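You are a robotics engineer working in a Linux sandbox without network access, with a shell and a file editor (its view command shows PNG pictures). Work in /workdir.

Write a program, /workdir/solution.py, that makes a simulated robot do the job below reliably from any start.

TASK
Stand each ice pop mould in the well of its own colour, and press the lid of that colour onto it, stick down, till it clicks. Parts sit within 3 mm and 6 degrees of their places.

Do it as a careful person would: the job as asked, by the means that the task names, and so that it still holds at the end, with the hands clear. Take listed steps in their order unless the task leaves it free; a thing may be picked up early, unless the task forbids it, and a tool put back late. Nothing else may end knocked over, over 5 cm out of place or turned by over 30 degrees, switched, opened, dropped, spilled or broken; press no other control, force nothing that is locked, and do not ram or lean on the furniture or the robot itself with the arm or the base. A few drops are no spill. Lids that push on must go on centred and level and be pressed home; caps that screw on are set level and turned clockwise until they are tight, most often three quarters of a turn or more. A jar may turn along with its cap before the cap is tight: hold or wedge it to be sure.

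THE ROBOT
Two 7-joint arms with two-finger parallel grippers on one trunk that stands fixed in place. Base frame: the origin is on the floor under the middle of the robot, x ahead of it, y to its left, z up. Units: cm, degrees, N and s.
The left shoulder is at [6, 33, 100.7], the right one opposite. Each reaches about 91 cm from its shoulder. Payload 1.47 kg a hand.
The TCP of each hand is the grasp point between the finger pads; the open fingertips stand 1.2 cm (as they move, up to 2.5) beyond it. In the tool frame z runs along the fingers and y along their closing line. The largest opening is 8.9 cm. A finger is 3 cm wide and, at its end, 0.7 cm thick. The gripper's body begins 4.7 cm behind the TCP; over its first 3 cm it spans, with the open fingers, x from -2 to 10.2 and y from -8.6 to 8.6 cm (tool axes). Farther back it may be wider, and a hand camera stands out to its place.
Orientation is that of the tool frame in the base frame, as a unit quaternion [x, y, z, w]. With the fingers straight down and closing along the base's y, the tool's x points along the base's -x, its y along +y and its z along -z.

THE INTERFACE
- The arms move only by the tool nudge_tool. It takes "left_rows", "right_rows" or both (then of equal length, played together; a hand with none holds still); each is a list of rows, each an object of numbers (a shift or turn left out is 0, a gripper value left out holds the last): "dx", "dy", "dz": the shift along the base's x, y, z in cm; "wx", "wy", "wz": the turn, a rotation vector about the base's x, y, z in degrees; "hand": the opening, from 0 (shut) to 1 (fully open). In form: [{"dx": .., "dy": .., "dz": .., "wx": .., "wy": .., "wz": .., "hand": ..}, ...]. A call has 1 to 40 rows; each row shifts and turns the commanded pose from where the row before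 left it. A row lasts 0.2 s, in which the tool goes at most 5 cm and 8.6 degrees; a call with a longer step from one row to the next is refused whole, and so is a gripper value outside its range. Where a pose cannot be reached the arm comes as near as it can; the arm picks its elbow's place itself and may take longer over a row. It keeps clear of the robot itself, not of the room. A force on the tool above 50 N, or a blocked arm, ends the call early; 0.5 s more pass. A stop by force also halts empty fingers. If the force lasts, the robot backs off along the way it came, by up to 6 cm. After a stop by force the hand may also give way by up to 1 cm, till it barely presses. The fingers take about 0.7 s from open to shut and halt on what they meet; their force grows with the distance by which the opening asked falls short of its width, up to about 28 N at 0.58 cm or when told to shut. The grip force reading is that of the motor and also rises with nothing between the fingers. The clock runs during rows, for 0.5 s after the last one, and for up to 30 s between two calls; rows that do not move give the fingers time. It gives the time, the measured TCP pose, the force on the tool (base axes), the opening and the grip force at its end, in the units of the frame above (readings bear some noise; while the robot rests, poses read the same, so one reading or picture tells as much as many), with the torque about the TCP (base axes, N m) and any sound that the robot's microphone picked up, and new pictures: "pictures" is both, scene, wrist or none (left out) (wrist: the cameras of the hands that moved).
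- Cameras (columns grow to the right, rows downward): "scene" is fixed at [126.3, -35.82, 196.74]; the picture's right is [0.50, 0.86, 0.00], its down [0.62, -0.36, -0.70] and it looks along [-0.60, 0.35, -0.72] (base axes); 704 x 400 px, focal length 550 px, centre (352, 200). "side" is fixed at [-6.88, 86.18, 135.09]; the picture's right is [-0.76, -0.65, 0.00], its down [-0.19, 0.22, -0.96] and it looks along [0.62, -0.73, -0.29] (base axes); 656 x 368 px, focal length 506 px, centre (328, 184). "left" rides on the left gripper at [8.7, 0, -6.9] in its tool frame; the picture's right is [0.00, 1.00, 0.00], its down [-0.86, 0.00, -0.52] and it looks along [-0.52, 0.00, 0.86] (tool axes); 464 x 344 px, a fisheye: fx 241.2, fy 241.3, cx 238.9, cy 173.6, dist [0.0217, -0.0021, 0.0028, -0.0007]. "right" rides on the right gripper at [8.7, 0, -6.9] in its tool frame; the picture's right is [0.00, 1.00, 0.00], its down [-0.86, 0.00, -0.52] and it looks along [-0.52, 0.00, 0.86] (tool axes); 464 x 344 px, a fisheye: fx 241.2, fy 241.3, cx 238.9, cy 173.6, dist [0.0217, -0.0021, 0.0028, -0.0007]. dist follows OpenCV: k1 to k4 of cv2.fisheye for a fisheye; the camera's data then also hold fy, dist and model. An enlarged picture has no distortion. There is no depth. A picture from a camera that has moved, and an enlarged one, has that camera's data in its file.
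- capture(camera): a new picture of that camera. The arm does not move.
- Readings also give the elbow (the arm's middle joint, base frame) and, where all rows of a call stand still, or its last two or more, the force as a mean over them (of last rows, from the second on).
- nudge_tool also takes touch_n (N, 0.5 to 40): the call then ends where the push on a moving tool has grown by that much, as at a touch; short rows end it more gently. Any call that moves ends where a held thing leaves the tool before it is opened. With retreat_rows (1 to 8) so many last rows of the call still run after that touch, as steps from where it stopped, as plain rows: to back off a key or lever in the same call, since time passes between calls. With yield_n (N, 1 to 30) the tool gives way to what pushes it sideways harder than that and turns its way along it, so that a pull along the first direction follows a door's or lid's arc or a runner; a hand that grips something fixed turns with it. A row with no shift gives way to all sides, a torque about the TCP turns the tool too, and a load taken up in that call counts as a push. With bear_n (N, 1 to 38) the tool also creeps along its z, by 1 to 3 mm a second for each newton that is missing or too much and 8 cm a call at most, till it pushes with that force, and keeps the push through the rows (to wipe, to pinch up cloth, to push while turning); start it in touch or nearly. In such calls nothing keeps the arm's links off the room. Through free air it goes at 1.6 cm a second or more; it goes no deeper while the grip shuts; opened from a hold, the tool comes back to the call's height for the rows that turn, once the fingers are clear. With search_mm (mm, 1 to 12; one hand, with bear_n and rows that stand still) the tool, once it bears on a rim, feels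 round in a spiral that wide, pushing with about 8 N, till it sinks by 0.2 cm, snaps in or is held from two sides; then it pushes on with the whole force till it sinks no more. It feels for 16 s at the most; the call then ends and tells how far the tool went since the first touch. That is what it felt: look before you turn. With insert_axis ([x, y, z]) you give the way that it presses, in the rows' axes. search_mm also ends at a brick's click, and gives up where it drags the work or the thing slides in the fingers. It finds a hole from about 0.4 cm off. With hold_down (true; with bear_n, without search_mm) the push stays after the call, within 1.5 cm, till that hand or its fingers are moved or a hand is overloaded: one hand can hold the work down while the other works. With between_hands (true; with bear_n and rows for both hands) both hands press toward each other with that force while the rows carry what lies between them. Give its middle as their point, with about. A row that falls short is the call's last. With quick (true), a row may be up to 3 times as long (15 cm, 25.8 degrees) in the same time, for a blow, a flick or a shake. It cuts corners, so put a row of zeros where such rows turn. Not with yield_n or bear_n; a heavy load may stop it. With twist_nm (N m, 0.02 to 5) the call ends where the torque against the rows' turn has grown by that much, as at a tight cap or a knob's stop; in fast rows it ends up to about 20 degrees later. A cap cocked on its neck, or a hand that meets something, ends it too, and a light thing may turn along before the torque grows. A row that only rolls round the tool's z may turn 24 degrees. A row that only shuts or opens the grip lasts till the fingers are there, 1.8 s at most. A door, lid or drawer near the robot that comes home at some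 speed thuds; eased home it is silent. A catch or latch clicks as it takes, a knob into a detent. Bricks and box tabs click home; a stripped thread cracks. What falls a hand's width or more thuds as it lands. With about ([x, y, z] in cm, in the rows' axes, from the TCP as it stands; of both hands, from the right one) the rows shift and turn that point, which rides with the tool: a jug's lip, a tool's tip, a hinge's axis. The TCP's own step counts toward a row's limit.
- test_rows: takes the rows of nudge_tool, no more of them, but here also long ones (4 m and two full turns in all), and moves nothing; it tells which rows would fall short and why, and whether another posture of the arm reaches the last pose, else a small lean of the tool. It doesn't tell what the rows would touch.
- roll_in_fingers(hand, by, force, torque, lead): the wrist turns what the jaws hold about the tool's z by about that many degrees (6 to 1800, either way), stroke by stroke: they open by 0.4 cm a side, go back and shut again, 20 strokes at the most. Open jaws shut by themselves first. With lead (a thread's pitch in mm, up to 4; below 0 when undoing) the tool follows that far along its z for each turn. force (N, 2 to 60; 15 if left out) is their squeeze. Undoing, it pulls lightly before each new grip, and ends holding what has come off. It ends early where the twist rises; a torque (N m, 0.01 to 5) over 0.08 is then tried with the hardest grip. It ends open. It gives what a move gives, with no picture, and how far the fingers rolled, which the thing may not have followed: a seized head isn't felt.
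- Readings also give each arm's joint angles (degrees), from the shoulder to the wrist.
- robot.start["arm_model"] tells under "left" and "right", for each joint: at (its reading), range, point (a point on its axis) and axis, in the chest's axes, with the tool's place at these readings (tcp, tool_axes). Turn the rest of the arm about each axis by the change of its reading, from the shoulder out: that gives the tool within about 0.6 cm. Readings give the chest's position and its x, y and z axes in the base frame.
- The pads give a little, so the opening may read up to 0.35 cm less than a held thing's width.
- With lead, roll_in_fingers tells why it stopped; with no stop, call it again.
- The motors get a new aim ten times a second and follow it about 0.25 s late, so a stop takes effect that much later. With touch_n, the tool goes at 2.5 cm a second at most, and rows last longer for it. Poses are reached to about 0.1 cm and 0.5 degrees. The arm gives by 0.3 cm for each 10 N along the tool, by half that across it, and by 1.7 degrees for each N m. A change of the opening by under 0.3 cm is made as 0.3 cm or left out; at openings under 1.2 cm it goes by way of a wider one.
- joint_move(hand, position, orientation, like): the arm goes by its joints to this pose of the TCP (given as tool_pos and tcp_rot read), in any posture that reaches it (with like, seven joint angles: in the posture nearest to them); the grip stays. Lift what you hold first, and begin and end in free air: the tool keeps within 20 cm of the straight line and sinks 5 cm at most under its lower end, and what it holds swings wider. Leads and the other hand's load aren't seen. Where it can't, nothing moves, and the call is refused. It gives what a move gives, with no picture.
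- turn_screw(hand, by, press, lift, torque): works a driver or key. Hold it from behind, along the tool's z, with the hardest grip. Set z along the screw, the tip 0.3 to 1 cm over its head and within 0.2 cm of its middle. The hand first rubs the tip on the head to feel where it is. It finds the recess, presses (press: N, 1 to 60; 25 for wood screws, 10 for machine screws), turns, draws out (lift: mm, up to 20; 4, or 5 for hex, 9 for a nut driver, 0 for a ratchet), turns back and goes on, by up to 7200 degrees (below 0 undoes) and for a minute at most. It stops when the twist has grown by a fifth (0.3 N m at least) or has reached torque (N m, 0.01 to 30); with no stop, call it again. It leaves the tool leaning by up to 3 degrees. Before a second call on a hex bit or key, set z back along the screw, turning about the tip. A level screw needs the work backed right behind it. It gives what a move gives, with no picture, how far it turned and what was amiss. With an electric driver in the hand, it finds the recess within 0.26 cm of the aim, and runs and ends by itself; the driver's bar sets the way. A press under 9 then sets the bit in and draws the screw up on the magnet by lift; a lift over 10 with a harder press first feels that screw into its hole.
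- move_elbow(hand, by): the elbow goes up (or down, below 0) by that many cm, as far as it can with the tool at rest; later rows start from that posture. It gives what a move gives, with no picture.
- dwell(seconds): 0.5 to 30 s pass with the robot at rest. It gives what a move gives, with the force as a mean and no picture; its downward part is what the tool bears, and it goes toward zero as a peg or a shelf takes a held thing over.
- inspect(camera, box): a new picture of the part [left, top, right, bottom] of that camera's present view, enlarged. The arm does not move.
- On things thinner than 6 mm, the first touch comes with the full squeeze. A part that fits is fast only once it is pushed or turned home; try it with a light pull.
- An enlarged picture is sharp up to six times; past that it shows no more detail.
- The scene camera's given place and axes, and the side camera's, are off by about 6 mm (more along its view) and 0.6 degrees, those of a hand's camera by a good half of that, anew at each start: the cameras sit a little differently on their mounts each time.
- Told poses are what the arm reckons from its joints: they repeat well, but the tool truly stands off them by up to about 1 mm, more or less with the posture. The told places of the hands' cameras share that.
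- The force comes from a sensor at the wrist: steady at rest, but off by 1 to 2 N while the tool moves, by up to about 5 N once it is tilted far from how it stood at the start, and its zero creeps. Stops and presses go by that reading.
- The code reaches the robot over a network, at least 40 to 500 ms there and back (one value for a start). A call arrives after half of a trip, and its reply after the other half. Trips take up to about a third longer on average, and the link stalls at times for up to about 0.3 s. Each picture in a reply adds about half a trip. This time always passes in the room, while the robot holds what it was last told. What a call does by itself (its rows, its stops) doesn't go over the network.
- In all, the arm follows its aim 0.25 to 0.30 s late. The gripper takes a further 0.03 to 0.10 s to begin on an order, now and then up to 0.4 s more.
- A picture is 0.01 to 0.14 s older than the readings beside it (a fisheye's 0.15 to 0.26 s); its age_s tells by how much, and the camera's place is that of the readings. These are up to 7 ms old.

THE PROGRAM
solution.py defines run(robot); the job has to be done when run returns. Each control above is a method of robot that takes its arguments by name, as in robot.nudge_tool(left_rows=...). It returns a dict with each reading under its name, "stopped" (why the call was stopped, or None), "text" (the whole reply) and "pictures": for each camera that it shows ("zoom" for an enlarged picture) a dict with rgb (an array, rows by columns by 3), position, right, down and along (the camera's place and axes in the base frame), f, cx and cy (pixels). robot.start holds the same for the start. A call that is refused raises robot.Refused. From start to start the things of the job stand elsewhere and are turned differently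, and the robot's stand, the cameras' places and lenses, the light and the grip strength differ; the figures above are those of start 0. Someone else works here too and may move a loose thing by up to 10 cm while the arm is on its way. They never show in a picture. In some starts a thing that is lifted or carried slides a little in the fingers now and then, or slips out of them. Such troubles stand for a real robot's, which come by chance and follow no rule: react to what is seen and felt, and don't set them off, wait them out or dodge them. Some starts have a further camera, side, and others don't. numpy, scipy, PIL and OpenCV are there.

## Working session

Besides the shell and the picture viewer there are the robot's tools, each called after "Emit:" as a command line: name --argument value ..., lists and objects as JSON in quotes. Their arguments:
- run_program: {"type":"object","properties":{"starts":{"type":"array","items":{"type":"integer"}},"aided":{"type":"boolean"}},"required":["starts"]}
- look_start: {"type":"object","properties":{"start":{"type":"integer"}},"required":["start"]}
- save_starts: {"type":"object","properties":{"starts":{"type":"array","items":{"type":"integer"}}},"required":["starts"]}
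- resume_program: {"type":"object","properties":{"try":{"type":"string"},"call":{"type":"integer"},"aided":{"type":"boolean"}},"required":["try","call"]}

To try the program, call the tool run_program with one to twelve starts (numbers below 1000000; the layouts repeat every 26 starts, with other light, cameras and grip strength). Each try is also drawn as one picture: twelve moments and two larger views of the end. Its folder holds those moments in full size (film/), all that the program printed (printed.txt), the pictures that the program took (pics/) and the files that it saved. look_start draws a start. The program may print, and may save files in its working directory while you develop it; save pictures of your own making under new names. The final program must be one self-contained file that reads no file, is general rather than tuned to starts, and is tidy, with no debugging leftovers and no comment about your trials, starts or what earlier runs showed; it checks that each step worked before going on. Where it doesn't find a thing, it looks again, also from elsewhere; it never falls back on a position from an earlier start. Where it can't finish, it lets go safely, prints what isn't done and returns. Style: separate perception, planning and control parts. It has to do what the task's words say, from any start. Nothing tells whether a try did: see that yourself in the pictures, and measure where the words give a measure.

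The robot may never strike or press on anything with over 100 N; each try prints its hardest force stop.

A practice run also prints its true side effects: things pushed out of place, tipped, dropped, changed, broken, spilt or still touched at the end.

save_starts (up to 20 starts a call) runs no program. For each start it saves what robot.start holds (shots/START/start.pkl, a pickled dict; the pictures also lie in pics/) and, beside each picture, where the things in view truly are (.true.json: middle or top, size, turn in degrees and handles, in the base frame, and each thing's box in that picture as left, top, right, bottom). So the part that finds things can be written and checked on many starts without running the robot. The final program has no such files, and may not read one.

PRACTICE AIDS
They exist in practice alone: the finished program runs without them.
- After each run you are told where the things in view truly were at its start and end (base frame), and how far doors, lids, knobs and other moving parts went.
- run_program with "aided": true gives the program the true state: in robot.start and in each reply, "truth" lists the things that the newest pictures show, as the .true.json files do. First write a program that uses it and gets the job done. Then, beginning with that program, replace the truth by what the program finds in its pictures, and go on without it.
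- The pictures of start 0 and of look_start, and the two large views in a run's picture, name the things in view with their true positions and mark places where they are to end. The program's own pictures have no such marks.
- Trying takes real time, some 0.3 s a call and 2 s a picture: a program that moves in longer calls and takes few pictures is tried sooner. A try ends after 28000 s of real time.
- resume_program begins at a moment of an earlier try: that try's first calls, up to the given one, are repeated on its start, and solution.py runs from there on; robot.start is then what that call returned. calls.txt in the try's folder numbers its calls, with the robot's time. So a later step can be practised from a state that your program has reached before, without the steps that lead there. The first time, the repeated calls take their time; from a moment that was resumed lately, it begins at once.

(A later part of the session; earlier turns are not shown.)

```bash
cd /workdir; cat src/g_plan.py
```

```text
# =============================================================================
# Planning: grasps and the ways of the hands
# =============================================================================

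Grasp = namedtuple("Grasp", "cost pose width")  # the tool's pose in the part's frame
# A hand comes to the gate, where it looks, goes on to `above` and straight down to the work.
# From the height `near` over the work on it may touch something.
Visit = namedtuple("Visit", "cost posture gate above work near")
Handover = namedtuple("Handover", "cost posture gate taker_posture taker_gate grasp")
Fetch = namedtuple("Fetch", "cost hand grasp visit")
Step = namedtuple("Step", "part plan relay")  # with `relay` the part's way has a stop on the table

PICK_PLAY, RELEASE_PLAY = 2.0, 0.55  # by how much the fingers are wider than the part
HANDOVER_BACK = 7.0                  # how far off the part the taker waits and looks, and the giver draws back


def grasp_family(cost, widths, tilts, height, depth=None):
    """Grasps across a part's sides and ends (widths), the tool tilted from the part's z.

    `height(reach)` is the TCP's place along z, given how far the fingertips reach along it.
    With `depth` the fingertips end that far beyond the part's axis, for a part that lies.
    """
    for spin, tilt in itertools.product(range(0, 360, 90), {sign * tilt for tilt in tilts for sign in (1, -1)}):
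        across_ends = spin % 180 > 0
        sine, cosine = np.sin(np.radians(tilt)), np.cos(np.radians(tilt))
        if widths[across_ends] is None or tilt == -180:
            continue
        offset = 0.0 if depth is None else np.sign(sine) * (depth - 2.45 * abs(sine) - 1.5 * abs(cosine))
        pose = turn(z=spin) @ shift(offset, 0, height(2.45 * abs(cosine) + 1.5 * abs(sine))) @ turn(y=tilt)
        yield Grasp(cost + 0.5 * across_ends + (2 * sine ** 2 if depth is None else 0.0), pose, widths[across_ends])


LEANS = np.array([0, 15, 28, 40])
# The grasps that suit the rack: a mould by its open end, a lid by its handle.
SEAT_GRASPS = {"mould": [*grasp_family(0.0, (2.76, 4.56), 180 - LEANS, lambda reach: MOULD_HEIGHT - 0.2)],
               "lid": [*grasp_family(0.0, (HANDLE_WIDTH, 3.79), LEANS, lambda reach: CAP_BACK - 0.2 - reach)]}
# Those, the grasps by the other end, and the grasps for a part that has fallen over.
GRASPS = {
    "mould": [*SEAT_GRASPS["mould"],
              *grasp_family(1.0, (2.3, 4.1), LEANS, lambda reach: 0.4),
              *grasp_family(0.5, (None, 4.25), (70, 90, 110), lambda reach: 3.2, depth=0.9),
              *grasp_family(1.0, (2.42, None), (70, 90, 110), lambda reach: 3.2, depth=1.7),
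              *grasp_family(5.0, (2.7, 4.45), (135, 125), lambda reach: 7.3, depth=1.0)],
    "lid": [*SEAT_GRASPS["lid"],
            *grasp_family(0.0, (STICK_WIDTH, None), 180 - LEANS, lambda reach: LID_HEIGHT - 1.05),
            *grasp_family(1.0, (3.48, 5.27), (70, 90, 110), lambda reach: CAP_LIP - 0.3, depth=1.3),
            *grasp_family(1.0, (STICK_WIDTH, 1.38), (70, 100, 130), lambda reach: LID_HEIGHT - 1.6, depth=1.4),
            *grasp_family(2.0, (None, 1.38), (75,), lambda reach: LID_HEIGHT - 2.6, depth=0.7)],
}


def cheapest(plans):
    return min((plan for plan in plans if plan is not None), key=lambda plan: plan.cost, default=None)


def between(start, end, spacing=1.5):
    """Poses along the straight line from one pose to another."""
    step = step_between(start, end)
    return [stepped(start, share * step) for share in np.linspace(0, 1, int(np.linalg.norm(step[:3]) / spacing) + 2)]


class RimSearch:
    """Guesses where a mould's mouth lies, from where its lid met the rim. Spots are in the lid's axes."""
    SPOTS = np.mgrid[-0.75:0.76:0.03, -0.75:0.76:0.03].transpose(1, 2, 0)

    def __init__(self):
        distance = np.linalg.norm(self.SPOTS, axis=2)
        self.odds = np.exp(-0.5 * (distance / 0.13) ** 2) + 0.04 * np.exp(-0.5 * (distance / 0.3) ** 2)
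        self.aim, self.strays = np.zeros(2), [np.zeros(2)]

    def missed(self, spot, contact):
        """Aim anew after the lid stayed up at the spot; it has to go toward the side on which it touched."""
        offsets = self.SPOTS - spot
        self.odds *= 1 - 0.85 * np.exp(-(np.linalg.norm(offsets, axis=2) / 0.09) ** 4)
        self.odds *= np.exp(5 / (3 + len(self.strays)) * unit(offsets) @ unit(contact / [2.5, 1.0]))
        self.strays.append(spot - self.aim)
        likeliest = self.SPOTS.reshape(-1, 2)[cv2.GaussianBlur(self.odds, (0, 0), 1.3).argmax()]
        self.aim = likeliest - np.mean(self.strays, 0)


def load_of(part, grasp):
    """The part as the grasp holds it, in the tool's frame."""
    return Piece(*part, inverse(grasp.pose))


class Planner:
    """Chooses hands, grasps and ways. It reads the hands' state, and moves nothing."""

    def __init__(self, scene, hands):
        self.scene, self.hands = scene, hands
        self.unlucky = []  # gates from which a step went wrong

    def doubts(self, gates):
        """The extra cost of gates that are much like an unlucky one."""
        return sum(2.0 * (np.linalg.norm((gates - gate) * [10, 10, 10, 1], axis=(1, 2)) < 4) for gate in self.unlucky)

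    def other(self, hand):
        return self.hands[1 - self.hands.index(hand)]

    # ---- through free air ----

    def route(self, hand, pose, posture):
        """A clear way for the arm's joints to take the hand to the pose, as a list of (pose, posture), or None."""
        other = self.other(hand)
        extra = [hand_points(other.pose, other.opening)] + [apply(piece.pose, SURFACES[piece.kind])
                                                            for piece in other.carried()]
        obstacles = Obstacles(self.scene, extra=np.concatenate(extra))
        vias = np.array([hand.pose, hand.arm.forward((hand.joints + posture) / 2)[0][0], pose])
        vias[1, :3, 3] = (hand.pose[:3, 3] + pose[:3, 3]) / 2
        vias[:, :2, 3] += 5 * unit(hand.arm.shoulder[:2] - vias[:, :2, 3])
        vias[:, 2, 3] += 6
        first, middle, last = ([stop] if np.isfinite(strain) else [] for *stop, strain in zip(vias, *hand.arm.solve(vias)))
        best, widest = None, 0.5
        for stops in ([], middle, first, last, first + last, first + middle + last, first + [hand.arm.parked] + last):
            stops = stops + [(pose, posture)]
            corners = [hand.joints] + [stop[1] for stop in stops]
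            legs = [hand.arm.sweep(start, end) for start, end in zip(corners, corners[1:])]
            if all(leg[:, 2, 3].min() > min(leg[0, 2, 3], leg[-1, 2, 3]) - 4.5 for leg in legs):
                tools = np.concatenate(legs)
                clearance = (obstacles.passage(tools, hand.opening, hand.load)
                             - obstacles.intrusion(tools, hand.opening, hand.load))
                if clearance > 1.4:
                    return stops
                if clearance > widest:
                    best, widest = stops, clearance
        return best

    def viewpoints(self, hand, eyes, target):
        """Ways (cost, pose, posture) to look at the target from one of the eyes, the easiest first."""
        poses = []
        for eye in eyes:
            along = unit(np.subtract(target, eye))
            right = unit(np.cross(along, [1, 0, 0]))
            camera = shift(*eye)
            camera[:3, :3] = np.c_[right, np.cross(along, right), along]
            poses += [camera @ turn(z=roll) @ inverse(CAMERA) for roll in range(0, 360, 30)]
        postures, strains = hand.arm.solve(poses)
        costs = strains + np.abs(postures - hand.joints).max(1) / 300
        obstacles = Obstacles(self.scene)
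        return [(costs[k], poses[k], postures[k]) for k in np.argsort(costs) if np.isfinite(costs[k])
                and obstacles.passage([poses[k] @ shift(z=2)], hand.opening, hand.load) > 2
                and obstacles.intrusion([poses[k] @ shift(z=2)], hand.opening, hand.load) == 0
                and (hand.load is None or self.scene.within_zone(hand.load.moved(poses[k]).middle()) > -2)]

    def calibration_stops(self, hand, count=5):
        """Stops from which the camera sees the rack, turned as differently as can be."""
        middle = self.scene.rack[:3, 3]
        eyes = [middle + [x, y, 31] for x in (-22, -11, 0, 9) for y in (-22, -11, 0, 11, 22)]
        options = self.viewpoints(hand, eyes, middle)
        options = [option for option in options if option[0] < options[0][0] + 1.0]
        chosen = options[:1]
        while 0 < len(chosen) < count:
            chosen.append(max(options, key=lambda option: min(
                np.linalg.norm((option[1] @ CAMERA - taken[1] @ CAMERA)[:3, :3] * [1, 0, 3]) for taken in chosen)))
        return [option[1:] for option in sorted(chosen, key=lambda option: option[2][6])]

    # ---- down to the work ----

    def visit(self, hand, works, load, opening, around, socket=0.0, sight=None):
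        """The best visit to one of the tool poses, with the load one way and open fingers the other.

        The load comes straight down from above the height `socket`. `sight` is a piece that
        the camera should see from the gate.
        """
        ways, nears, fingers = [], [], corners_of(hand_boxes(opening))
        for work in works:
            if work[2, 2] > -0.5 or not hand.arm.may_reach(work):
                continue
            part, tips = load.moved(work).corners()[:, 2], apply(work, fingers)[:, 2].min()
            free = max(part.max() - tips, socket - part.min()) + 1.0
            full = max(around.ceiling(work) + 2.0 - min(part.min(), tips), free)
            inward = unit(hand.arm.shoulder[:2] - work[:2, 3])
            for pull, rise in ((0, full), (6, full), (6, (free + full) / 2), (6, free), (11, (free + full) / 2), (11, free)):
                ways.append((shift(*pull * inward, full) @ work, shift(z=rise) @ work, work))
                nears.append(free)
        if not ways:
            return None
        postures, strains = hand.arm.solve(ways)
        postures, ways = postures.reshape(-1, 3, 7), np.array(ways)
        costs = (strains.reshape(-1, 3) @ [0.4, 0.4, 0.7] + np.abs(postures[:, 0] - hand.joints).max(1) / 600
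                 + 0.03 * np.linalg.norm(ways[:, 0, :3, 3] - ways[:, 1, :3, 3], axis=1) + self.doubts(ways[:, 0]))
        costs[np.abs(postures - postures[:, :1]).max((1, 2)) > 70] = np.inf
        best = None
        for k in np.argsort(costs):
            if costs[k] >= (np.inf if best is None else best.cost):
                break
            gate, above, work = ways[k]
            down, across = between(above, work), between(gate, above)
            brush = 0.0 if socket else 1.2  # a part on the table may lie against another
            tight = min(around.hand_clearance(down, opening), around.load_clearance(down, load) + brush)
            wide = around.passage(across, opening, load)
            if tight > (-0.15 if socket else 0.15) and wide > 0.7:
                cost = (costs[k] + 0.6 * max(1.0 - tight, 0) + 0.5 * max(1.8 - wide, 0)
                        + 0.3 * around.intrusion(ways[k], opening, load))
                if sight is not None:
                    cost += 3 * self.unseen(sight, gate, opening, load if socket else None)
                best = cheapest([best, Visit(cost, postures[k, 0], gate, above, work, nears[k])])
        return best

    def unseen(self, piece, tool, opening, load):
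        """The share of the piece's rim that the camera can't see from the tool pose."""
        rim, camera = apply(piece.pose, piece.solids[0].upper), tool @ CAMERA
        pieces = self.scene.pieces(but=[piece.part]) + ([] if load is None else [load.moved(tool)])
        covered = hidden(rim, camera[:3, 3], hand_screens(tool, opening) + solids_of(pieces), 0.2)
        return (covered | (unit(rim - camera[:3, 3]) @ camera[:3, 2] < 0.8)).mean()

    def seat_visit(self, hand, load, width):
        """A visit that brings the load to its place."""
        seat = self.scene.seat(load.part)
        works = [seat.pose @ turn(z=spin) @ inverse(load.pose) for spin in (0, 180)]
        around = Obstacles(self.scene, but=[load.part, ("well", load.colour), ("mould", load.colour), ("rack", None)])
        if load.kind == "mould":
            return self.visit(hand, works, load, width + RELEASE_PLAY, around, self.scene.table + WELL_HEIGHT)
        mould = self.scene.seat(("mould", load.colour))
        return self.visit(hand, works, load, width + RELEASE_PLAY, around, mould.corners()[:, 2].max(), mould)

    def free_spots(self, part, room):
        """Places on the table with that much room around them, those handy for both arms first."""
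        outline = self.scene.zone[:, 0]
        grid = np.mgrid[outline[:, 0].min():outline[:, 0].max():2, outline[:, 1].min():outline[:, 1].max():2]
        points, spots = Obstacles(self.scene, but=[part]).points[:, :2], []
        for spot in sorted(grid.reshape(2, -1).T, key=lambda spot: np.hypot(spot[0], abs(spot[1]) + 30)):
            if (self.scene.within_zone(spot) > room / 2 and np.linalg.norm(points - spot, axis=1).min() > room
                    and all(np.linalg.norm(spot - taken) > 5 for taken in spots)):
                spots.append(spot)
        return spots

    def rest_visits(self, hand, load, width):
        """Visits that put the load down on a free spot, standing if it can be."""
        around = Obstacles(self.scene, but=[load.part])
        for rest, room in zip(RESTS[load.kind], (4.5, 6.5, 6.5)):
            for spot in self.free_spots(load.part, room)[:4]:
                bases = [shift(*spot, self.scene.table) @ turn(z=angle) @ rest for angle in range(0, 360, 30)]
                visits = [self.visit(hand, [base @ turn(z=spin) @ inverse(load.pose) for spin in (0, 180)],
                                     load, width + PICK_PLAY, around) for base in bases]
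                yield from sorted(filter(None, visits), key=lambda visit: visit.cost)[:4]

    def release_visit(self, hand):
        """A visit on which the hand is rid of its load, however that sits in the fingers, or None."""
        load, opening = hand.load, hand.opening + PICK_PLAY
        height = self.scene.table + max(load.corners()[:, 2].max(), finger_reach(hand.opening) + 0.5)
        visits = (self.visit(hand, [shift(*spot, height) @ turn(z=angle) @ turn(y=180) for angle in range(0, 360, 30)],
                             load, opening, Obstacles(self.scene))
                  for room in (7.0, 5.0, 3.0) for spot in self.free_spots(load.part, room))
        return next(filter(None, itertools.chain(self.rest_visits(hand, load, hand.opening), visits)), None)

    # ---- from hand to hand ----

    def handover(self, giver, load, width, grasp):
        """Where the giver should hold the part for the other hand to take it with the grasp."""
        taker, opening = self.other(giver), grasp.width + PICK_PLAY
        give, back = inverse(load.pose), shift(z=-HANDOVER_BACK)
        giver_points = np.concatenate([hand_points(tool, width + PICK_PLAY) for tool in (give, give @ back)])
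        takes = [take for take in (grasp.pose, turn(z=180) @ grasp.pose)
                 if min(distance_to_points(hand_boxes(opening), take, giver_points),
                        distance_to_points(hand_boxes(opening), take @ back, giver_points) - 1.0) > 0.6]
        if not takes:
            return None
        ahead = min(self.scene.zone[:, 0, 0].mean(), 58.0)
        axis = 90 * np.sign(grasp.pose[2, 2] * taker.arm.shoulder[1])  # the taker's end points its way
        offers = np.array([shift(ahead, 0, self.scene.table + rise) @ turn(z=swing) @ turn(x=axis + tip) @ turn(z=roll)
                           for rise in (22, 26) for swing in (-25, 0, 25) for tip in (-25, 0, 25)
                           for roll in range(0, 360, 45)])

        def ways(hand, tool):
            """For each offer the tool's poses at the part and off it, their postures and the strain."""
            poses = np.stack([offers @ tool, offers @ tool @ back], 1)
            postures, strains = hand.arm.solve(poses)
            return poses, postures.reshape(-1, 2, 7), strains.reshape(-1, 2).max(1)

        gives, postures, strains = ways(giver, give)
        obstacles, best = Obstacles(self.scene, but=[load.part]), None
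        for take in takes:
            poses, waits, taker_strains = ways(taker, take)
            turns = np.abs(postures[:, 0] - giver.joints).sum(1) + np.abs(waits[:, 1] - taker.arm.parked[1]).sum(1)
            costs = (strains + taker_strains + turns / 900 + self.doubts(gives[:, 0])
                     + 0.08 * (offers[:, 2, 3] - offers[:, 2, 3].min()))
            for k in np.argsort(costs):
                if costs[k] >= (np.inf if best is None else best.cost):
                    break
                if min(obstacles.passage(gives[k], width + PICK_PLAY, load), obstacles.passage(poses[k], opening)) > 2.5:
                    best = Handover(costs[k], postures[k, 0], gives[k, 0], waits[k, 1], poses[k, 1], grasp._replace(pose=take))
        return best

    # ---- whole ways of a part ----

    def seat_grasps(self, hand, part):
        """The grasps with which the hand could seat the part, each with the whole cost, best first."""
        grasps = [grasp for grasp in SEAT_GRASPS[part[0]] if grasp.pose[:2, 1].sum() > 0]  # the rest are these, turned
        visits = [(grasp, self.seat_visit(hand, load_of(part, grasp), grasp.width)) for grasp in grasps]
        return sorted((grasp._replace(cost=grasp.cost + visit.cost) for grasp, visit in visits if visit),
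                      key=lambda grasp: grasp.cost)

    def onward(self, hand, load, width, relays, takers):
        """The next step for a held part on a way with that many stops on the table, or None.

        `takers` holds for each hand its grasps for seating the part.
        """
        if relays:
            return next((visit for visit in self.rest_visits(hand, load, width)
                         if self.fetch(load.moved(visit.work), relays - 1, takers, tries=1)), None)
        plan = self.seat_visit(hand, load, width)
        for grasp in takers[self.other(hand)][:4]:
            if plan is None:
                plan = self.handover(hand, load, width, grasp)
                plan = plan and plan._replace(cost=plan.cost + grasp.cost)
        return plan

    def fetch(self, piece, relays, takers, tries):
        """The best of so many picks that get the piece on a way with that many stops, or None."""
        around = Obstacles(self.scene, but=[piece.part])
        picks = []
        for hand, grasp in itertools.product(self.hands, GRASPS[piece.kind]):
            if relays or any(takers.values()):
                visit = self.visit(hand, [piece.pose @ grasp.pose], load_of(piece.part, grasp),
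                                   grasp.width + PICK_PLAY, around, sight=piece)
                picks += [Fetch(grasp.cost + visit.cost, hand, grasp, visit)] if visit else []
        plans = []
        for pick in sorted(picks, key=lambda pick: pick.cost):
            step = self.onward(pick.hand, load_of(piece.part, pick.grasp), pick.grasp.width, relays, takers)
            plans += [pick._replace(cost=pick.cost + step.cost)] if step else []
            if len(plans) == tries:
                break
        return cheapest(plans)

    def next_step(self, parts):
        """The next step for the first of the parts that needs the fewest stops; None if none has a way."""
        holder = next((hand for hand in self.hands if hand.load is not None), None)
        for relays, part in itertools.product(range(3), parts):
            takers = {hand: self.seat_grasps(hand, part) for hand in self.hands}
            if holder is None:
                plan = self.fetch(self.scene.loose[part], relays, takers, tries=1 if relays else 8)
            else:
                plan = self.onward(holder, holder.load, holder.opening, relays, takers)
            if plan is not None:
                return Step(part, plan, relays > 0)
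        return None
```

```bash
cd /workdir; cat src/i_job.py
```

```text
# =============================================================================
# Control: the job
# =============================================================================

class Job:
    # The effort that a part may take in all, and in one hold; a step counts 1 and a setback 4.
    EFFORT, HOLD_EFFORT = 64, 16
    PROBES = 24  # how often a lid is set on its mould's rim before the hand looks again
    NUDGES = ((0, 0), (0.3, 0), (-0.3, 0), (0, 0.25), (0, -0.25), (0.6, 0), (-0.6, 0))  # along and across the pads
    # Where the camera looks over the table from (x, y), and where it looks again if need be.
    LOOKOUTS = (((50, 34), (50, 16), (50, -2), (50, -18), (48, -34)),
                ((62, 42), (38, 45), (62, 18), (62, -18), (38, -48), (62, -45)))

    def __init__(self, robot):
        self.hands = [Hand(robot, side) for side in HANDS]
        self.refused = robot.Refused
        self.scene = Scene()
        self.planner = Planner(self.scene, self.hands)
        self.efforts = Counter()
        self.effort_at_pick = 0

    @property
    def holder(self):
        return next((hand for hand in self.hands if hand.load is not None), None)

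    # ---- moving ----

    def travel(self, hand, pose, posture):
        if max(gap_between(hand.pose, pose)) < 0.8:
            return
        stops = self.planner.route(hand, pose, posture)
        if stops is None and hand.pose[2, 3] < self.scene.table + 20:
            hand.move([shift(z=self.scene.table + 22 - hand.pose[2, 3]) @ hand.pose])
            stops = self.planner.route(hand, pose, posture)
        if stops is None:
            raise Setback(f"the {hand.side} hand has no clear way")
        hand.travel(stops)

    def park(self, hand):
        self.travel(hand, *hand.arm.parked)

    def go_alone(self, hand, pose, posture):
        self.park(self.planner.other(hand))
        self.travel(hand, pose, posture)

    # ---- looking ----

    def look_around(self, lookouts):
        views, table = [], self.scene.table
        for x, y in lookouts:
            hand = self.holder or self.hands[y < 0]
            eyes = [(x, y, table + 38), (x - 8, y, table + 36)] + [(x + 5, 0.6 * y, table + 38)] * (hand is self.holder)
            options = self.planner.viewpoints(hand, eyes, (max(x, 58), y, table))
            if options:
                self.go_alone(hand, *options[0][1:])
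                views.append((hand, hand.look(screens=solids_of(hand.carried()))))
        return views

    def calibrate(self, hand):
        views = []
        for stop in self.planner.calibration_stops(hand):
            self.go_alone(hand, *stop)
            views.append(hand.look(self.scene.rack_corners()))
        if len(views) < 3:
            raise Setback(f"the {hand.side} camera can't get a view of the rack")
        rough = Search(views).polish(WELLS, self.scene.rack, np.diag([0.4, 0.4, 0.3, 0, 0, 2])[[0, 1, 2, 5]])
        mount, rack, share = calibrate(views, rough, [])
        if share < MEASURED:
            raise Setback(f"the {hand.side} camera's views of the rack don't agree")
        hand.mount, self.scene.rack = mount, rack

    def survey(self, thorough):
        """Find the rack and all parts; the cameras are calibrated on the rack the first time."""
        views, missing = [], None
        for lookouts in [sum(self.LOOKOUTS, ())] if thorough else self.LOOKOUTS:
            views += self.look_around(lookouts)
            if not self.scene.find_rack([view for _, view in views]):
                continue
            for hand in self.hands[::-1]:
                if hand.mount is None:
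                    self.calibrate(hand)
            for hand, view in views:
                view.pose = view.told @ hand.mount
            wanted = [part for part in self.undone() if self.holder is None or part != self.holder.load.part]
            missing = self.scene.find_parts([view for _, view in views], wanted)
            if not missing:
                break
        if missing is None:
            raise Setback("the rack is not to be seen")
        if self.scene.zone is None:
            self.scene.mark_zone()

    def check_surroundings(self, hand):
        for kind, colour in self.scene.gone(hand.look(screens=solids_of(hand.carried()))):
            self.scene.forget((kind, colour))
            raise Setback(f"the {colour} {kind} is no longer where it was")

    def check_load(self, holder, viewer):
        """Measure with the viewer's camera how the held part sits in the holder's fingers."""
        screens = [] if viewer is holder else hand_screens(holder.pose, holder.opening)
        guess, others = holder.load, self.scene.pieces()
        for widen in (False, True):
            if widen:
                guess = find_load(viewer.look(screens=screens), holder.pose, guess, others)
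            view = viewer.look(guess.moved(holder.pose).corners(), screens)
            load = measure_load(view, holder.pose, guess, others)
            if load is not None:
                holder.load = load
                return
        raise Setback(f"the {guess.colour} {guess.kind} isn't seen in the fingers as it should be")

    def check_seated(self, hand, part):
        """The measured pose of a part that should be in its place."""
        piece = self.scene.seat(part)
        outline = piece.corners() if part[0] == "lid" else apply(piece.pose, piece.solids[0].upper)
        pose = self.scene.measure_seated(hand.look(outline), part, hand.carried())
        if pose is None:
            if part[0] == "mould":  # a lid that has clicked can't have come off
                self.scene.forget(part)
            raise Setback(f"the {part[1]} {part[0]} isn't seen in its place")
        return pose

    def check_place(self, hand, part):
        """Measure the pose at which the part will first touch its place."""
        if part[0] == "lid":
            return self.check_seated(hand, ("mould", part[1])) @ shift(z=MOULD_HEIGHT + LID_TOUCH) @ turn(x=180)
        if not self.scene.measure_rack(hand.look(self.scene.rack_corners()), hand.carried()):
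            raise Setback("the rack isn't seen where it was")
        return self.scene.seat(part).pose

    # ---- to the work and back ----

    def arrive(self, hand, visit):
        self.go_alone(hand, visit.gate, visit.posture)
        self.check_surroundings(hand)
        if hand.load is not None:
            self.check_load(hand, hand)

    @staticmethod
    def approach(hand, visit, work, opening=None):
        """Go to just over the corrected work pose; returns False if that needs a new plan."""
        distance, angle = gap_between(visit.work, work)
        above = shift(*visit.above[:3, 3] - visit.work[:3, 3]) @ work
        if distance > 1.2 or angle > 12 or not np.isfinite(hand.arm.solve([above, work], leeway=0.2)[1]).all():
            return False
        way_in = [] if hand.way_out else [above, above]
        hand.way_out = [above, visit.gate] if gap_between(above, visit.gate)[0] > 2 else [above]
        hand.move(way_in + [shift(z=visit.near) @ work], opening)
        return True

    def bring(self, hand, visit, goal):
        """Bring the load to just over the goal. Returns the tool's pose for the goal, or None for a new plan."""
        work = goal @ inverse(hand.load.pose)
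        if not self.approach(hand, visit, work):
            return None
        view = hand.look(hand.carried()[0].corners())
        return None if has_slid(view, hand.pose, hand.load, self.scene.pieces()) else work

    @staticmethod
    def take(hand, work, part, grasp):
        hand.open(grasp.width + PICK_PLAY)
        if hand.feel(work) > 0.3:
            raise Setback(f"the fingers met something on their way to the {part[1]} {part[0]}")
        hand.grip(load_of(part, grasp), grasp.width)

    @staticmethod
    def lower(hand, work, beyond):
        """Lower the load to the work pose, or till it touches up to so far beyond it."""
        height = hand.feel(shift(z=-beyond) @ work) - beyond
        if height > 0.6:
            raise Setback(f"the {hand.load.colour} {hand.load.kind} met something {height:.1f} cm too high")

    def stand_in(self, hand, work):
        """Lower the mould into its well; where it meets the well's rim, try a little to the sides."""
        across = np.r_[unit(work[:2, 1]), 0]
        along, rim = np.cross(across, [0, 0, 1]), WELL_HEIGHT - PLATE_HEIGHT
        for x, y in self.NUDGES:
            spot = shift(*x * along + y * across) @ work
            if x or y:
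                hand.glide([shift(z=0.7) @ hand.pose, shift(z=rim + 0.5) @ spot], 1.5)
            height = hand.feel(shift(z=-0.5) @ spot) - 0.5
            if height < 0.6:
                return
            if abs(height - rim) > 0.9:
                break
        raise Setback(f"the {hand.load.colour} mould met something {height:.1f} cm too high")

    def press_on(self, hand, work):
        """Set the lid on lightly here and there till it drops over its mould's rim, then press it home."""
        lid, depth = work @ hand.load.pose, CAP_LIP - LID_TOUCH
        axis, lift = lid[:3, 2], shift(*-2.2 * depth * lid[:3, 2])
        self.lower(hand, lift @ work, 0.0)
        zero, search, spot = (hand.force, hand.torque), RimSearch(), work
        hand.clicked, on_rim = False, 0.4 * depth  # a lid that stays higher than this is on the rim
        for _ in range(self.PROBES):
            hand.set_on(spot, 6 * axis)
            lip = apply(hand.measured @ hand.load.pose, [0, 0, CAP_LIP])
            place = apply(inverse(lid), lip)
            height = CAP_LIP - place[2]
            if hand.clicked or height < on_rim:
                hand.press_till_click(axis, zero)
                break
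            if height > on_rim + 1.2 * depth:  # the earlier, lower spots were not on the rim
                search = RimSearch()
            on_rim = max(on_rim, height - 0.6 * depth)
            search.missed(place[:2], hand.contact(lip, zero) @ lid[:3, :2])
            last, spot = spot, shift(*lid[:3, :2] @ search.aim) @ work
            hand.glide([lift @ last, lift @ spot], 1.5)
        if not hand.clicked:
            raise Setback(f"the {hand.load.colour} lid didn't click")

    # ---- the steps ----

    def pick(self, part, hand, grasp, visit):
        self.arrive(hand, visit)
        if not self.scene.measure_loose(hand.look(self.scene.loose[part].corners()), part):
            self.scene.forget(part)
            raise Setback(f"the {part[1]} {part[0]} isn't seen where it was")
        work = self.scene.loose[part].pose @ grasp.pose
        if self.approach(hand, visit, work, grasp.width + PICK_PLAY):
            self.take(hand, work, part, grasp)
            self.scene.forget(part)
            self.effort_at_pick = self.efforts[part]
            hand.back_out()

    def pass_over(self, plan):
        giver, grasp = self.holder, plan.grasp
        taker = self.planner.other(giver)
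        self.go_alone(giver, plan.gate, plan.posture)
        self.travel(taker, plan.taker_gate, plan.taker_posture)
        self.check_load(giver, taker)
        work = giver.carried()[0].pose @ grasp.pose
        distance, angle = gap_between(work @ shift(z=-HANDOVER_BACK), plan.taker_gate)
        if distance > 3 or angle > 12:
            return
        taker.way_out = [work @ shift(z=-HANDOVER_BACK)]
        taker.move([work @ shift(z=-4.2)], grasp.width + PICK_PLAY)
        self.take(taker, work, giver.load.part, grasp)
        taker.way_out, giver.way_out = [], [giver.pose @ shift(z=-HANDOVER_BACK)]
        giver.open(giver.opening + PICK_PLAY)
        giver.back_out()
        self.park(giver)

    def leave(self, hand):
        """Let go of the load on the table."""
        piece = hand.load.moved(hand.measured)
        self.scene.loose[piece.part] = piece
        hand.open(hand.opening + PICK_PLAY)
        hand.back_out()

    def put_down(self, visit):
        hand = self.holder
        goal = visit.work @ hand.load.pose
        self.arrive(hand, visit)
        work = self.bring(hand, visit, goal)
        if work is not None:
            self.lower(hand, work, 0.3)
            self.leave(hand)

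    def release(self, hand):
        """Be rid of the load on a free spot, going by touch alone."""
        visit = self.planner.release_visit(hand)
        if visit is None:
            raise Setback("there is no free spot on the table")
        self.go_alone(hand, visit.gate, visit.posture)
        self.approach(hand, visit, visit.work)
        hand.feel(shift(z=-0.5) @ visit.work)
        self.leave(hand)

    def seat(self, visit):
        hand, scene = self.holder, self.scene
        part = hand.load.part
        within = inverse(scene.seat(part).pose) @ visit.work @ hand.load.pose  # one way round or the other
        self.arrive(hand, visit)
        work = self.bring(hand, visit, self.check_place(hand, part) @ within)
        if work is None:
            return
        if part[0] == "mould":
            self.stand_in(hand, work)
        else:
            self.press_on(hand, work)
        hand.open(hand.opening + RELEASE_PLAY)
        scene.seated.add(part)
        self.planner.unlucky.clear()
        hand.back_out()
        self.check_seated(hand, part)

    def advance(self, part, plan, relay):
        try:
            if plan is None:
                self.release(self.holder)
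            elif isinstance(plan, Fetch):
                self.pick(part, plan.hand, plan.grasp, plan.visit)
            elif isinstance(plan, Handover):
                self.pass_over(plan)
            elif relay:
                self.put_down(plan)
            else:
                self.seat(plan)
        except Setback:
            if plan is not None and part not in self.scene.seated:
                self.planner.unlucky.append(plan.visit.gate if isinstance(plan, Fetch) else plan.gate)
            raise

    # ---- the whole job ----

    def undone(self):
        return [part for part in PARTS if part not in self.scene.seated]

    def ready(self, part):
        return self.efforts[part] < self.EFFORT and (part[0] == "mould" or ("mould", part[1]) in self.scene.seated)

    def next_step(self):
        """The next step, or None. A step without a plan puts the held part away."""
        if self.holder is not None:
            part = self.holder.load.part
            hopeful = self.ready(part) and self.efforts[part] < self.effort_at_pick + self.HOLD_EFFORT
            return hopeful and self.planner.next_step([part]) or Step(part, None, True)
        parts = [part for part in self.undone() if part in self.scene.loose and self.ready(part)]
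        steps = (self.planner.next_step([part for part in parts if part[0] == kind]) for kind in ("mould", "lid"))
        return next(filter(None, steps), None)

    def run(self):
        """Work till all is done or nothing more can be; returns the parts that are not in place."""
        setbacks, known, stuck = 0, False, 0
        while self.undone() and stuck < 2 and max(self.efforts.values(), default=0) < 1.5 * self.EFFORT:
            step, undone = None, len(self.undone())
            try:
                for hand in self.hands:
                    hand.back_out()
                if not known:
                    self.survey(thorough=stuck > 0 or setbacks > 2)
                step = self.next_step()
                known, stuck = step is not None, 0 if step else stuck + 1
                if step is not None:
                    self.efforts[step.part] += 1
                    self.advance(*step)
            except (Setback, self.refused) as setback:
                print(f"Setback: {setback}.")
                self.efforts[step and step.part] += 4
                setbacks, known = setbacks + 1, False
            if len(self.undone()) < undone:
                setbacks = 0
        for hand in self.hands:
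            with contextlib.suppress(Setback, self.refused):
                hand.back_out()
                if hand.load is not None:
                    self.release(hand)
                self.park(hand)
        return self.undone()


def run(robot):
    undone = Job(robot).run()
    print("Not done: " + ", ".join(f"{colour} {kind}" for kind, colour in undone) if undone else "All done.")
```

```bash
cd /workdir; cat dev/h.py dev/hook.py dev/drop.py dev/build.sh dev/lg.sh; cat tmp/t3.py tmp/t5.py dev/mc.py
```

```text
import glob,pickle,time,sys
exec(''.join(open(f).read() for f in sorted(glob.glob('/workdir/src/[a-z]_*.py'))))
from PIL import Image
np.set_printoptions(suppress=True,precision=2,linewidth=170)
def overlay(v,pieces,others=(),sc=1.5,reach=.1):
    im=cv2.resize(v.rgb,None,fx=sc,fy=sc,interpolation=cv2.INTER_CUBIC)
    for p in pieces:
        P,k,n=edge_points(v,p,list(pieces)+list(others))
        for q,kk in zip(v.project(P),k): cv2.circle(im,tuple(np.round((q+.5)*sc-.5).astype(int)),1,[(0,255,255),(255,255,255),(255,255,255),(0,255,0)][kk],-1)
    return im
def sheet(ims,cols,out='/workdir/tmp/m.png'):
    h=max(i.shape[0] for i in ims);w=max(i.shape[1] for i in ims)
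    W=np.zeros((h*((len(ims)+cols-1)//cols),w*cols,3),np.uint8)
    for k,i in enumerate(ims): W[(k//cols)*h:(k//cols)*h+i.shape[0],(k%cols)*w:(k%cols)*w+i.shape[1]]=i
    Image.fromarray(W).save(out)
def six(T): return np.r_[T[:3,3],Rotation.from_matrix(T[:3,:3]).as_rotvec(degrees=True)]
import json,os
def pic(run,call):
    f=sorted((f for f in glob.glob(f'/workdir/runs/{run}/pics/*.png') if not os.path.basename(f).startswith('000_')),key=lambda f:int(os.path.basename(f).split('_')[0]))[call]
    d=json.load(open(f[:-3]+'json')); d['rgb']=np.array(Image.open(f).convert('RGB')); return d
def logof(run): return pickle.load(open(glob.glob(f'/workdir/runs/{run}/log.pkl')[0],'rb'))
class Scr(Solid):
    def __init__(s,lo,up):
        Solid.__init__(s,(lo[:,0].max(),lo[:,1].max(),.05,lo[0,2]),(up[:,0].max(),up[:,1].max(),.05,up[0,2]))
def viewof(run,r):
    d=dict(r['meta']); d['rgb']=pic(run,r['call'])['rgb']
    return View(d,r['mount'],[(Scr(*so),p) for so,p in r['screens']])
def pcs(l): return [Piece(*x) for x in l]
PAL=np.array([(255,130,200),(40,80,255),(0,200,0),(255,255,0),(220,0,0),(120,90,60),(230,230,230),(0,0,0)],np.uint8)
def matched(v,pieces,others=(),reach=.12,sc=2,gamma=.6):
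    im=cv2.resize((255*(v.rgb/255)**gamma).astype(np.uint8),None,fx=sc,fy=sc,interpolation=cv2.INTER_CUBIC)
    px=lambda q: tuple(np.round((q+.5)*sc-.5).astype(int))
    for p in pieces:
        P,k,n=edge_points(v,p,list(pieces)+list(others))
        for q in v.project(P): cv2.circle(im,px(q),2,(255,0,0),-1)
        P,n,t,_=match_edges(v,p,list(pieces)+list(others),reach)
        for q,tt in zip(v.project(P),t): cv2.circle(im,px(q),2,(0,255,0),-1); cv2.line(im,px(q),px(tt),(255,255,0),1)
    return im


# ---- development hook (not part of the final program) ----
import pickle, sys, traceback
np.set_printoptions(suppress=True, precision=2, linewidth=200)
LOG = []
def six(T): return np.r_[T[:3,3],Rotation.from_matrix(T[:3,:3]).as_rotvec(degrees=True)]
NOW = [0.0, 0]; PICS = [-1]
OUT = open('log.txt', 'w'); _print = print
def say(*a): _print('%6.1f c%d' % tuple(NOW), *a, file=OUT, flush=True)
def print(*a, **k):
    say(*a); _print('%d' % NOW[0], *a, **k)
class Spy:
    def __init__(s, r): s.r = r; s.start = r.start; s.Refused = r.Refused
    def __getattr__(s, n):
        def f(**k):
            try: x = getattr(s.r, n)(**k)
            except s.r.Refused as e: say('REFUSED', n, e); raise
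            NOW[1] += 1; PICS[0] += n in ('capture', 'inspect')
            if 'time' in x: NOW[0] = x['time']
            ls = [l for l in x['text'].split('\n') if 'heard' in l]
            if ls or (x['stopped'] and 'as much as was asked' not in x['stopped']): say('  !', n, ls, x['stopped'])
            return x
        return f
_vi = View.__init__
def vi(s, picture, *a, **k):
    _vi(s, picture, *a, **k); s.call = PICS[0]; s.meta = {q: v for q, v in picture.items() if q != 'rgb'}
View.__init__ = vi
def vrec(v): return dict(call=v.call, meta=v.meta, mount=inverse(v.told) @ v.pose, screens=[((so.lower, so.upper), p) for so, p in v.screens])
def prec(ps): return [(p.kind, p.colour, p.pose) for p in ps]
_measure = measure; NM = [0]
def measure(*a, **k):
    NM[0] += 1; return _measure(*a, **k)
_refine = refine
def refine(view, body, pose, spread, others):
    NM[0] = 0; t = time.process_time(); r = _refine(view, body, pose, spread, others)
    by = sys._getframe(1).f_code.co_name
    LOG.append(dict(what='measure', by=by, views=[vrec(view)], body=prec(body), pose=pose, spread=spread, others=prec(others), result=r))
    say('   ', by, body[0].part, 'p%d' % view.call, six(inverse(pose) @ r[0]), '%.2f' % r[1], 'n%d cpu %.1f' % (NM[0], time.process_time() - t))
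    return r
_calibrate = calibrate
def calibrate(views, rack, others):
    r = _calibrate(views, rack, others)
    LOG.append(dict(what='calibrate', views=[vrec(v) for v in views], pose=rack, result=r))
    say('calibrate', six(r[0]), six(r[1]), '%.2f' % r[2], 'from', six(rack)); return r
_fp = Scene.find_parts
def fp(s, views, wanted):
    seated = set(s.seated); t = time.process_time(); r = _fp(s, views, wanted)
    LOG.append(dict(what='parts', views=[vrec(v) for v in views], rack=s.rack, seated=seated, wanted=wanted, loose=prec(s.loose.values())))
    say('parts: missing', r, 'seated', sorted(s.seated), 'cpu %.1f' % (time.process_time() - t))
    for p in s.loose.values(): say('      ', p.part, p.pose[:3, 3], 'axis', p.pose[:3, 2], 'yaw %.0f' % heading(p.pose))
    return r
Scene.find_parts = fp
_ns = Planner.next_step
def ns(s, parts):
    t = time.process_time(); step = _ns(s, parts)
    if not parts: return step
    part, plan, relay = step or (parts, None, False)
    d = ''
    if isinstance(plan, Fetch): d = (plan.hand.side, plan.grasp.width, plan.visit.work[:3, 3], plan.visit.work[:3, 0], plan.visit.work[:3, 2], plan.visit.gate[:3, 3], plan.visit.posture.round())
    if isinstance(plan, Visit): d = (plan.work[:3, 3], plan.work[:3, 0], plan.work[:3, 2], plan.gate[:3, 3], plan.posture.round())
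    if isinstance(plan, Handover): d = (plan.grasp.width, plan.grasp.pose[:3, 2], plan.gate[:3, 3], plan.gate[:3, 2], plan.posture.round())
    say('PLAN', part, type(plan).__name__, 'relay' * relay, plan and '%.2f' % plan.cost, *d, 'cpu %.1f' % (time.process_time() - t))
    return step
Planner.next_step = ns
def wrap(name, show):
    old = getattr(Hand, name)
    def new(s, *a, **k):
        r = old(s, *a, **k); show(s, r, *a); return r
    setattr(Hand, name, new)
_slid = has_slid
def has_slid(*a):
    r = _slid(*a)
    if r: say('   SLID')
    return r
_ml = measure_load
def measure_load(view, tool, load, others):
    r = _ml(view, tool, load, others)
    if r: say('      load', six(r.pose @ inverse(load.pose)))
    return r
wrap('feel', lambda s, r, t, *a: say('   feel left %.2f' % r, 'off', step_between(t, s.measured)))
wrap('grip', lambda s, r, l, w: say('   grip %.2f of %.2f' % (s.opening, w), s.force))
def on_set(s, r, t, p):
    f = sys._getframe(2).f_locals; lid = f['lid']; lip = apply(s.measured @ s.load.pose, [0, 0, CAP_LIP])
    at = apply(inverse(lid), lip) - [0, 0, CAP_LIP]; c = s.contact(lip, f['zero']) @ lid[:3, :2]
    LOG.append(dict(what='probe', side=s.side, part=s.load.part, lid=lid, work=f['work'], at=at, contact=c, F=s.force - f['zero'][0], t=NOW[0]))
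    say('     probe', s.side, at * [1, 1, -1], 'c', c, 'F', s.force - f['zero'][0], 'open %.2f' % s.opening)
wrap('set_on', on_set)
_glide = Hand.glide
def glide(s, *a, **k):
    r = _glide(s, *a, **k)
    if sys._getframe(1).f_code.co_name == 'press_till_click': say('     press', six(s.measured), 'F', s.force, 'open %.2f' % s.opening)
    return r
Hand.glide = glide
_travel = Hand.travel
def travel(s, stops):
    if len(stops) > 1: say('   via', len(stops) - 1)
    q = s.joints; r = _travel(s, stops)
    d = s.joints - stops[-1][1]
    if max(abs(d[0] + d[2]), abs(d[[1, 3, 4, 5, 6]]).max()) > 8: say('   POSTURE', s.side, q, s.joints, [x[1] for x in stops])
    return r
Hand.travel = travel
_run = run
def run(robot):
    try: _run(Spy(robot))
    except Exception: traceback.print_exc(file=sys.stdout)
    say('cpu', time.process_time())
    pickle.dump(LOG, open('log.pkl', 'wb'))


# ---- development test: let some parts fall, to practise picking them up ----
TEST = {}
_init = Job.__init__
def init(s, robot):
    _init(s, robot)
    rng = np.random.default_rng(int(abs(robot.start['left_tool_pos'][0]) * 1000))
    cols = [COLOURS[k] for k in rng.permutation(5)[:2]]
    TEST.update(rng=rng, parts=[p for p in PARTS if p[1] in cols], dropped=set()); print('testing', cols)
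Job.__init__ = init
_next = Job.next_step
def nxt(s):
    for p in PARTS:
        if p not in TEST['parts']: s.efforts[p] = s.EFFORT
    if all(p in s.scene.seated for p in TEST['parts']): s.efforts['end'] = 1000; return None
    return _next(s)
Job.next_step = nxt
_back = Hand.back_out
def back(s):
    if sys._getframe(1).f_code.co_name == 'pick' and s.load.part not in TEST['dropped']:
        TEST['dropped'].add(s.load.part); rng = TEST['rng']; a = rng.uniform(0, 6.28)
        s.move([shift(z=3) @ s.pose, stepped(s.pose, [0, 0, 5, 20 * np.cos(a), 20 * np.sin(a), 0])])
        part = s.load.part; s.open(s.opening + 2); s.glide([shift(z=4) @ s.pose])
        raise Setback('TEST drop of %s' % (part,))
    _back(s)
Hand.back_out = back
#!/bin/bash
# build.sh [extra files]: solution.py = src + extras
cd /workdir; cat src/[a-z]_*.py "$@" > solution.py; python -m py_compile solution.py && wc -l solution.py
#!/bin/bash
# lg.sh run from to : log between sim times, without the lines of standing parts
awk -v a=${2:-0} -v b=${3:-99999} '$1>=a && $1<=b' /workdir/runs/$1/log.txt | grep -v "axis \[ *-\?0\. *-\?0\. *1\. *\]" | sed 's/  */ /g; s/\[ /[/g' | cut -c1-${4:-190}
exec(open('/workdir/dev/h.py').read())
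if os.environ.get('V'): exec(open(os.environ['V']).read())
ims=[]
for a in sys.argv[1:]:
    run,k=a.split(':'); run=run if '_' in run else '018_start'+run; k=int(k)
    r=[r for r in logof(run) if r['what']=='measure' and r['views'][0]['call']==k][0]
    v=viewof(run,r['views'][0]); s=480/v.size[0]; B=pcs(r['body']); O=pcs(r['others'])
    pose,share=refine(v,B,r['pose'],r['spread'],O); print(a,six(inverse(r['pose'])@pose),'%.2f'%share,'was',six(inverse(r['pose'])@r['result'][0]),'%.2f'%r['result'][1])
    ims.append(matched(v,placed(B,pose),O,reach=.12,sc=s))
sheet(ims,4)
src=open('/workdir/dev/dry.py').read().split("if __name__")[0]; exec(src)
for n in map(int,sys.argv[1:]):
    run='019_start%d'%n; R=[r for r in logof(run) if r['what']=='parts']; start=pickle.load(open(f'/workdir/shots/{n%26}/start.pkl','rb'))
    lay0={p[:2]:p[2] for p in R[0]['loose']}; sc=Scene(); sc.rack=R[0]['rack']; sc.loose={p:Piece(*p,lay0[p]) for p in lay0}; sc.mark_zone(); done=set()
    for r in R[1:]:
        for k,c,pose in r['loose']:
            if pose[2,2]<.9 and (k,c) not in done:
                done.add((k,c)); part=(k,c); out=[]
                for flip in (0,180) if k=='mould' else (0,):
                    lay=dict(lay0); lay['rack']=sc.rack; M=shift(*Piece(k,c,pose).middle()); lay[part]=M@turn(z=flip)@inverse(M)@pose
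                    seated=[p for p in PARTS if p!=part and not (k=='mould' and p[0]=='lid')]
                    out+=dry(lay,start,parts=[part],seated=seated,zone=sc.zone)[1]
                print(n,part,Piece(k,c,pose).middle().round(),'moved %.0f'%np.linalg.norm((Piece(k,c,pose).middle()-lay0[part][:3,3])[:2]),out,flush=True)
# mc.py kind seed count : offline plans for parts that have fallen over
src=open('/workdir/dev/dry.py').read().split("if __name__")[0]; exec(src)
L=pickle.load(open('/workdir/tmp/layouts.pkl','rb'))
def case(kind,seed):
    rng=np.random.default_rng(seed); i=int(rng.integers(20)); lay=dict(L[i])
    sc=Scene(); sc.rack=lay['rack']; sc.loose={p:Piece(*p,lay[p]) for p in PARTS}; sc.mark_zone()
    part=(kind,COLOURS[rng.integers(5)])
    # all that can go first is in place
    seated=[p for p in PARTS if p!=part and not (kind=='mould' and p[0]=='lid')]
    for p in seated: sc.seated.add(p); del sc.loose[p]
    around=Obstacles(sc,but=[part])
    r=int(rng.choice(len(RESTS[kind]),p=[0,.65,.3,.05] if kind=='mould' else [0,.4,.3,.15,.15]))
    while True:
        a=rng.uniform(0,6.283); d=rng.uniform(3,12)
        pose=shift(lay[part][0,3]+d*np.cos(a),lay[part][1,3]+d*np.sin(a),sc.table)@turn(z=rng.uniform(0,360))@RESTS[kind][r]
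        if distance_to_points(BOUNDS[kind],pose,around.points)>0 and pose[0,3]>36: break
    lay[part]=pose
    return i,lay,part,seated,sc.zone,r
if __name__=='__main__':
    kind=sys.argv[1]; bad=0
    seeds=list(map(int,sys.argv[2].split(','))) if ',' in sys.argv[2] else range(int(sys.argv[2]),int(sys.argv[2])+int(sys.argv[3]))
    for seed in seeds:
        i,lay,part,seated,zone,r=case(kind,seed); t=time.time(); pose=lay[part]
        ok,out=dry(lay,pickle.load(open(f'/workdir/shots/{i%20}/start.pkl','rb')),parts=[part],seated=seated,zone=zone); bad+=not ok
        print(seed,i,'rest',r,Piece(*part,pose).middle()[:2].round(),'dir',round(np.degrees(np.arctan2(pose[1,2],pose[0,2]))),'%.0fs'%(time.time()-t),*out,flush=True)
    print('bad',bad)
```

```bash
cd /workdir; dev/build.sh dev/hook.py
```

```text
1933 solution.py
```

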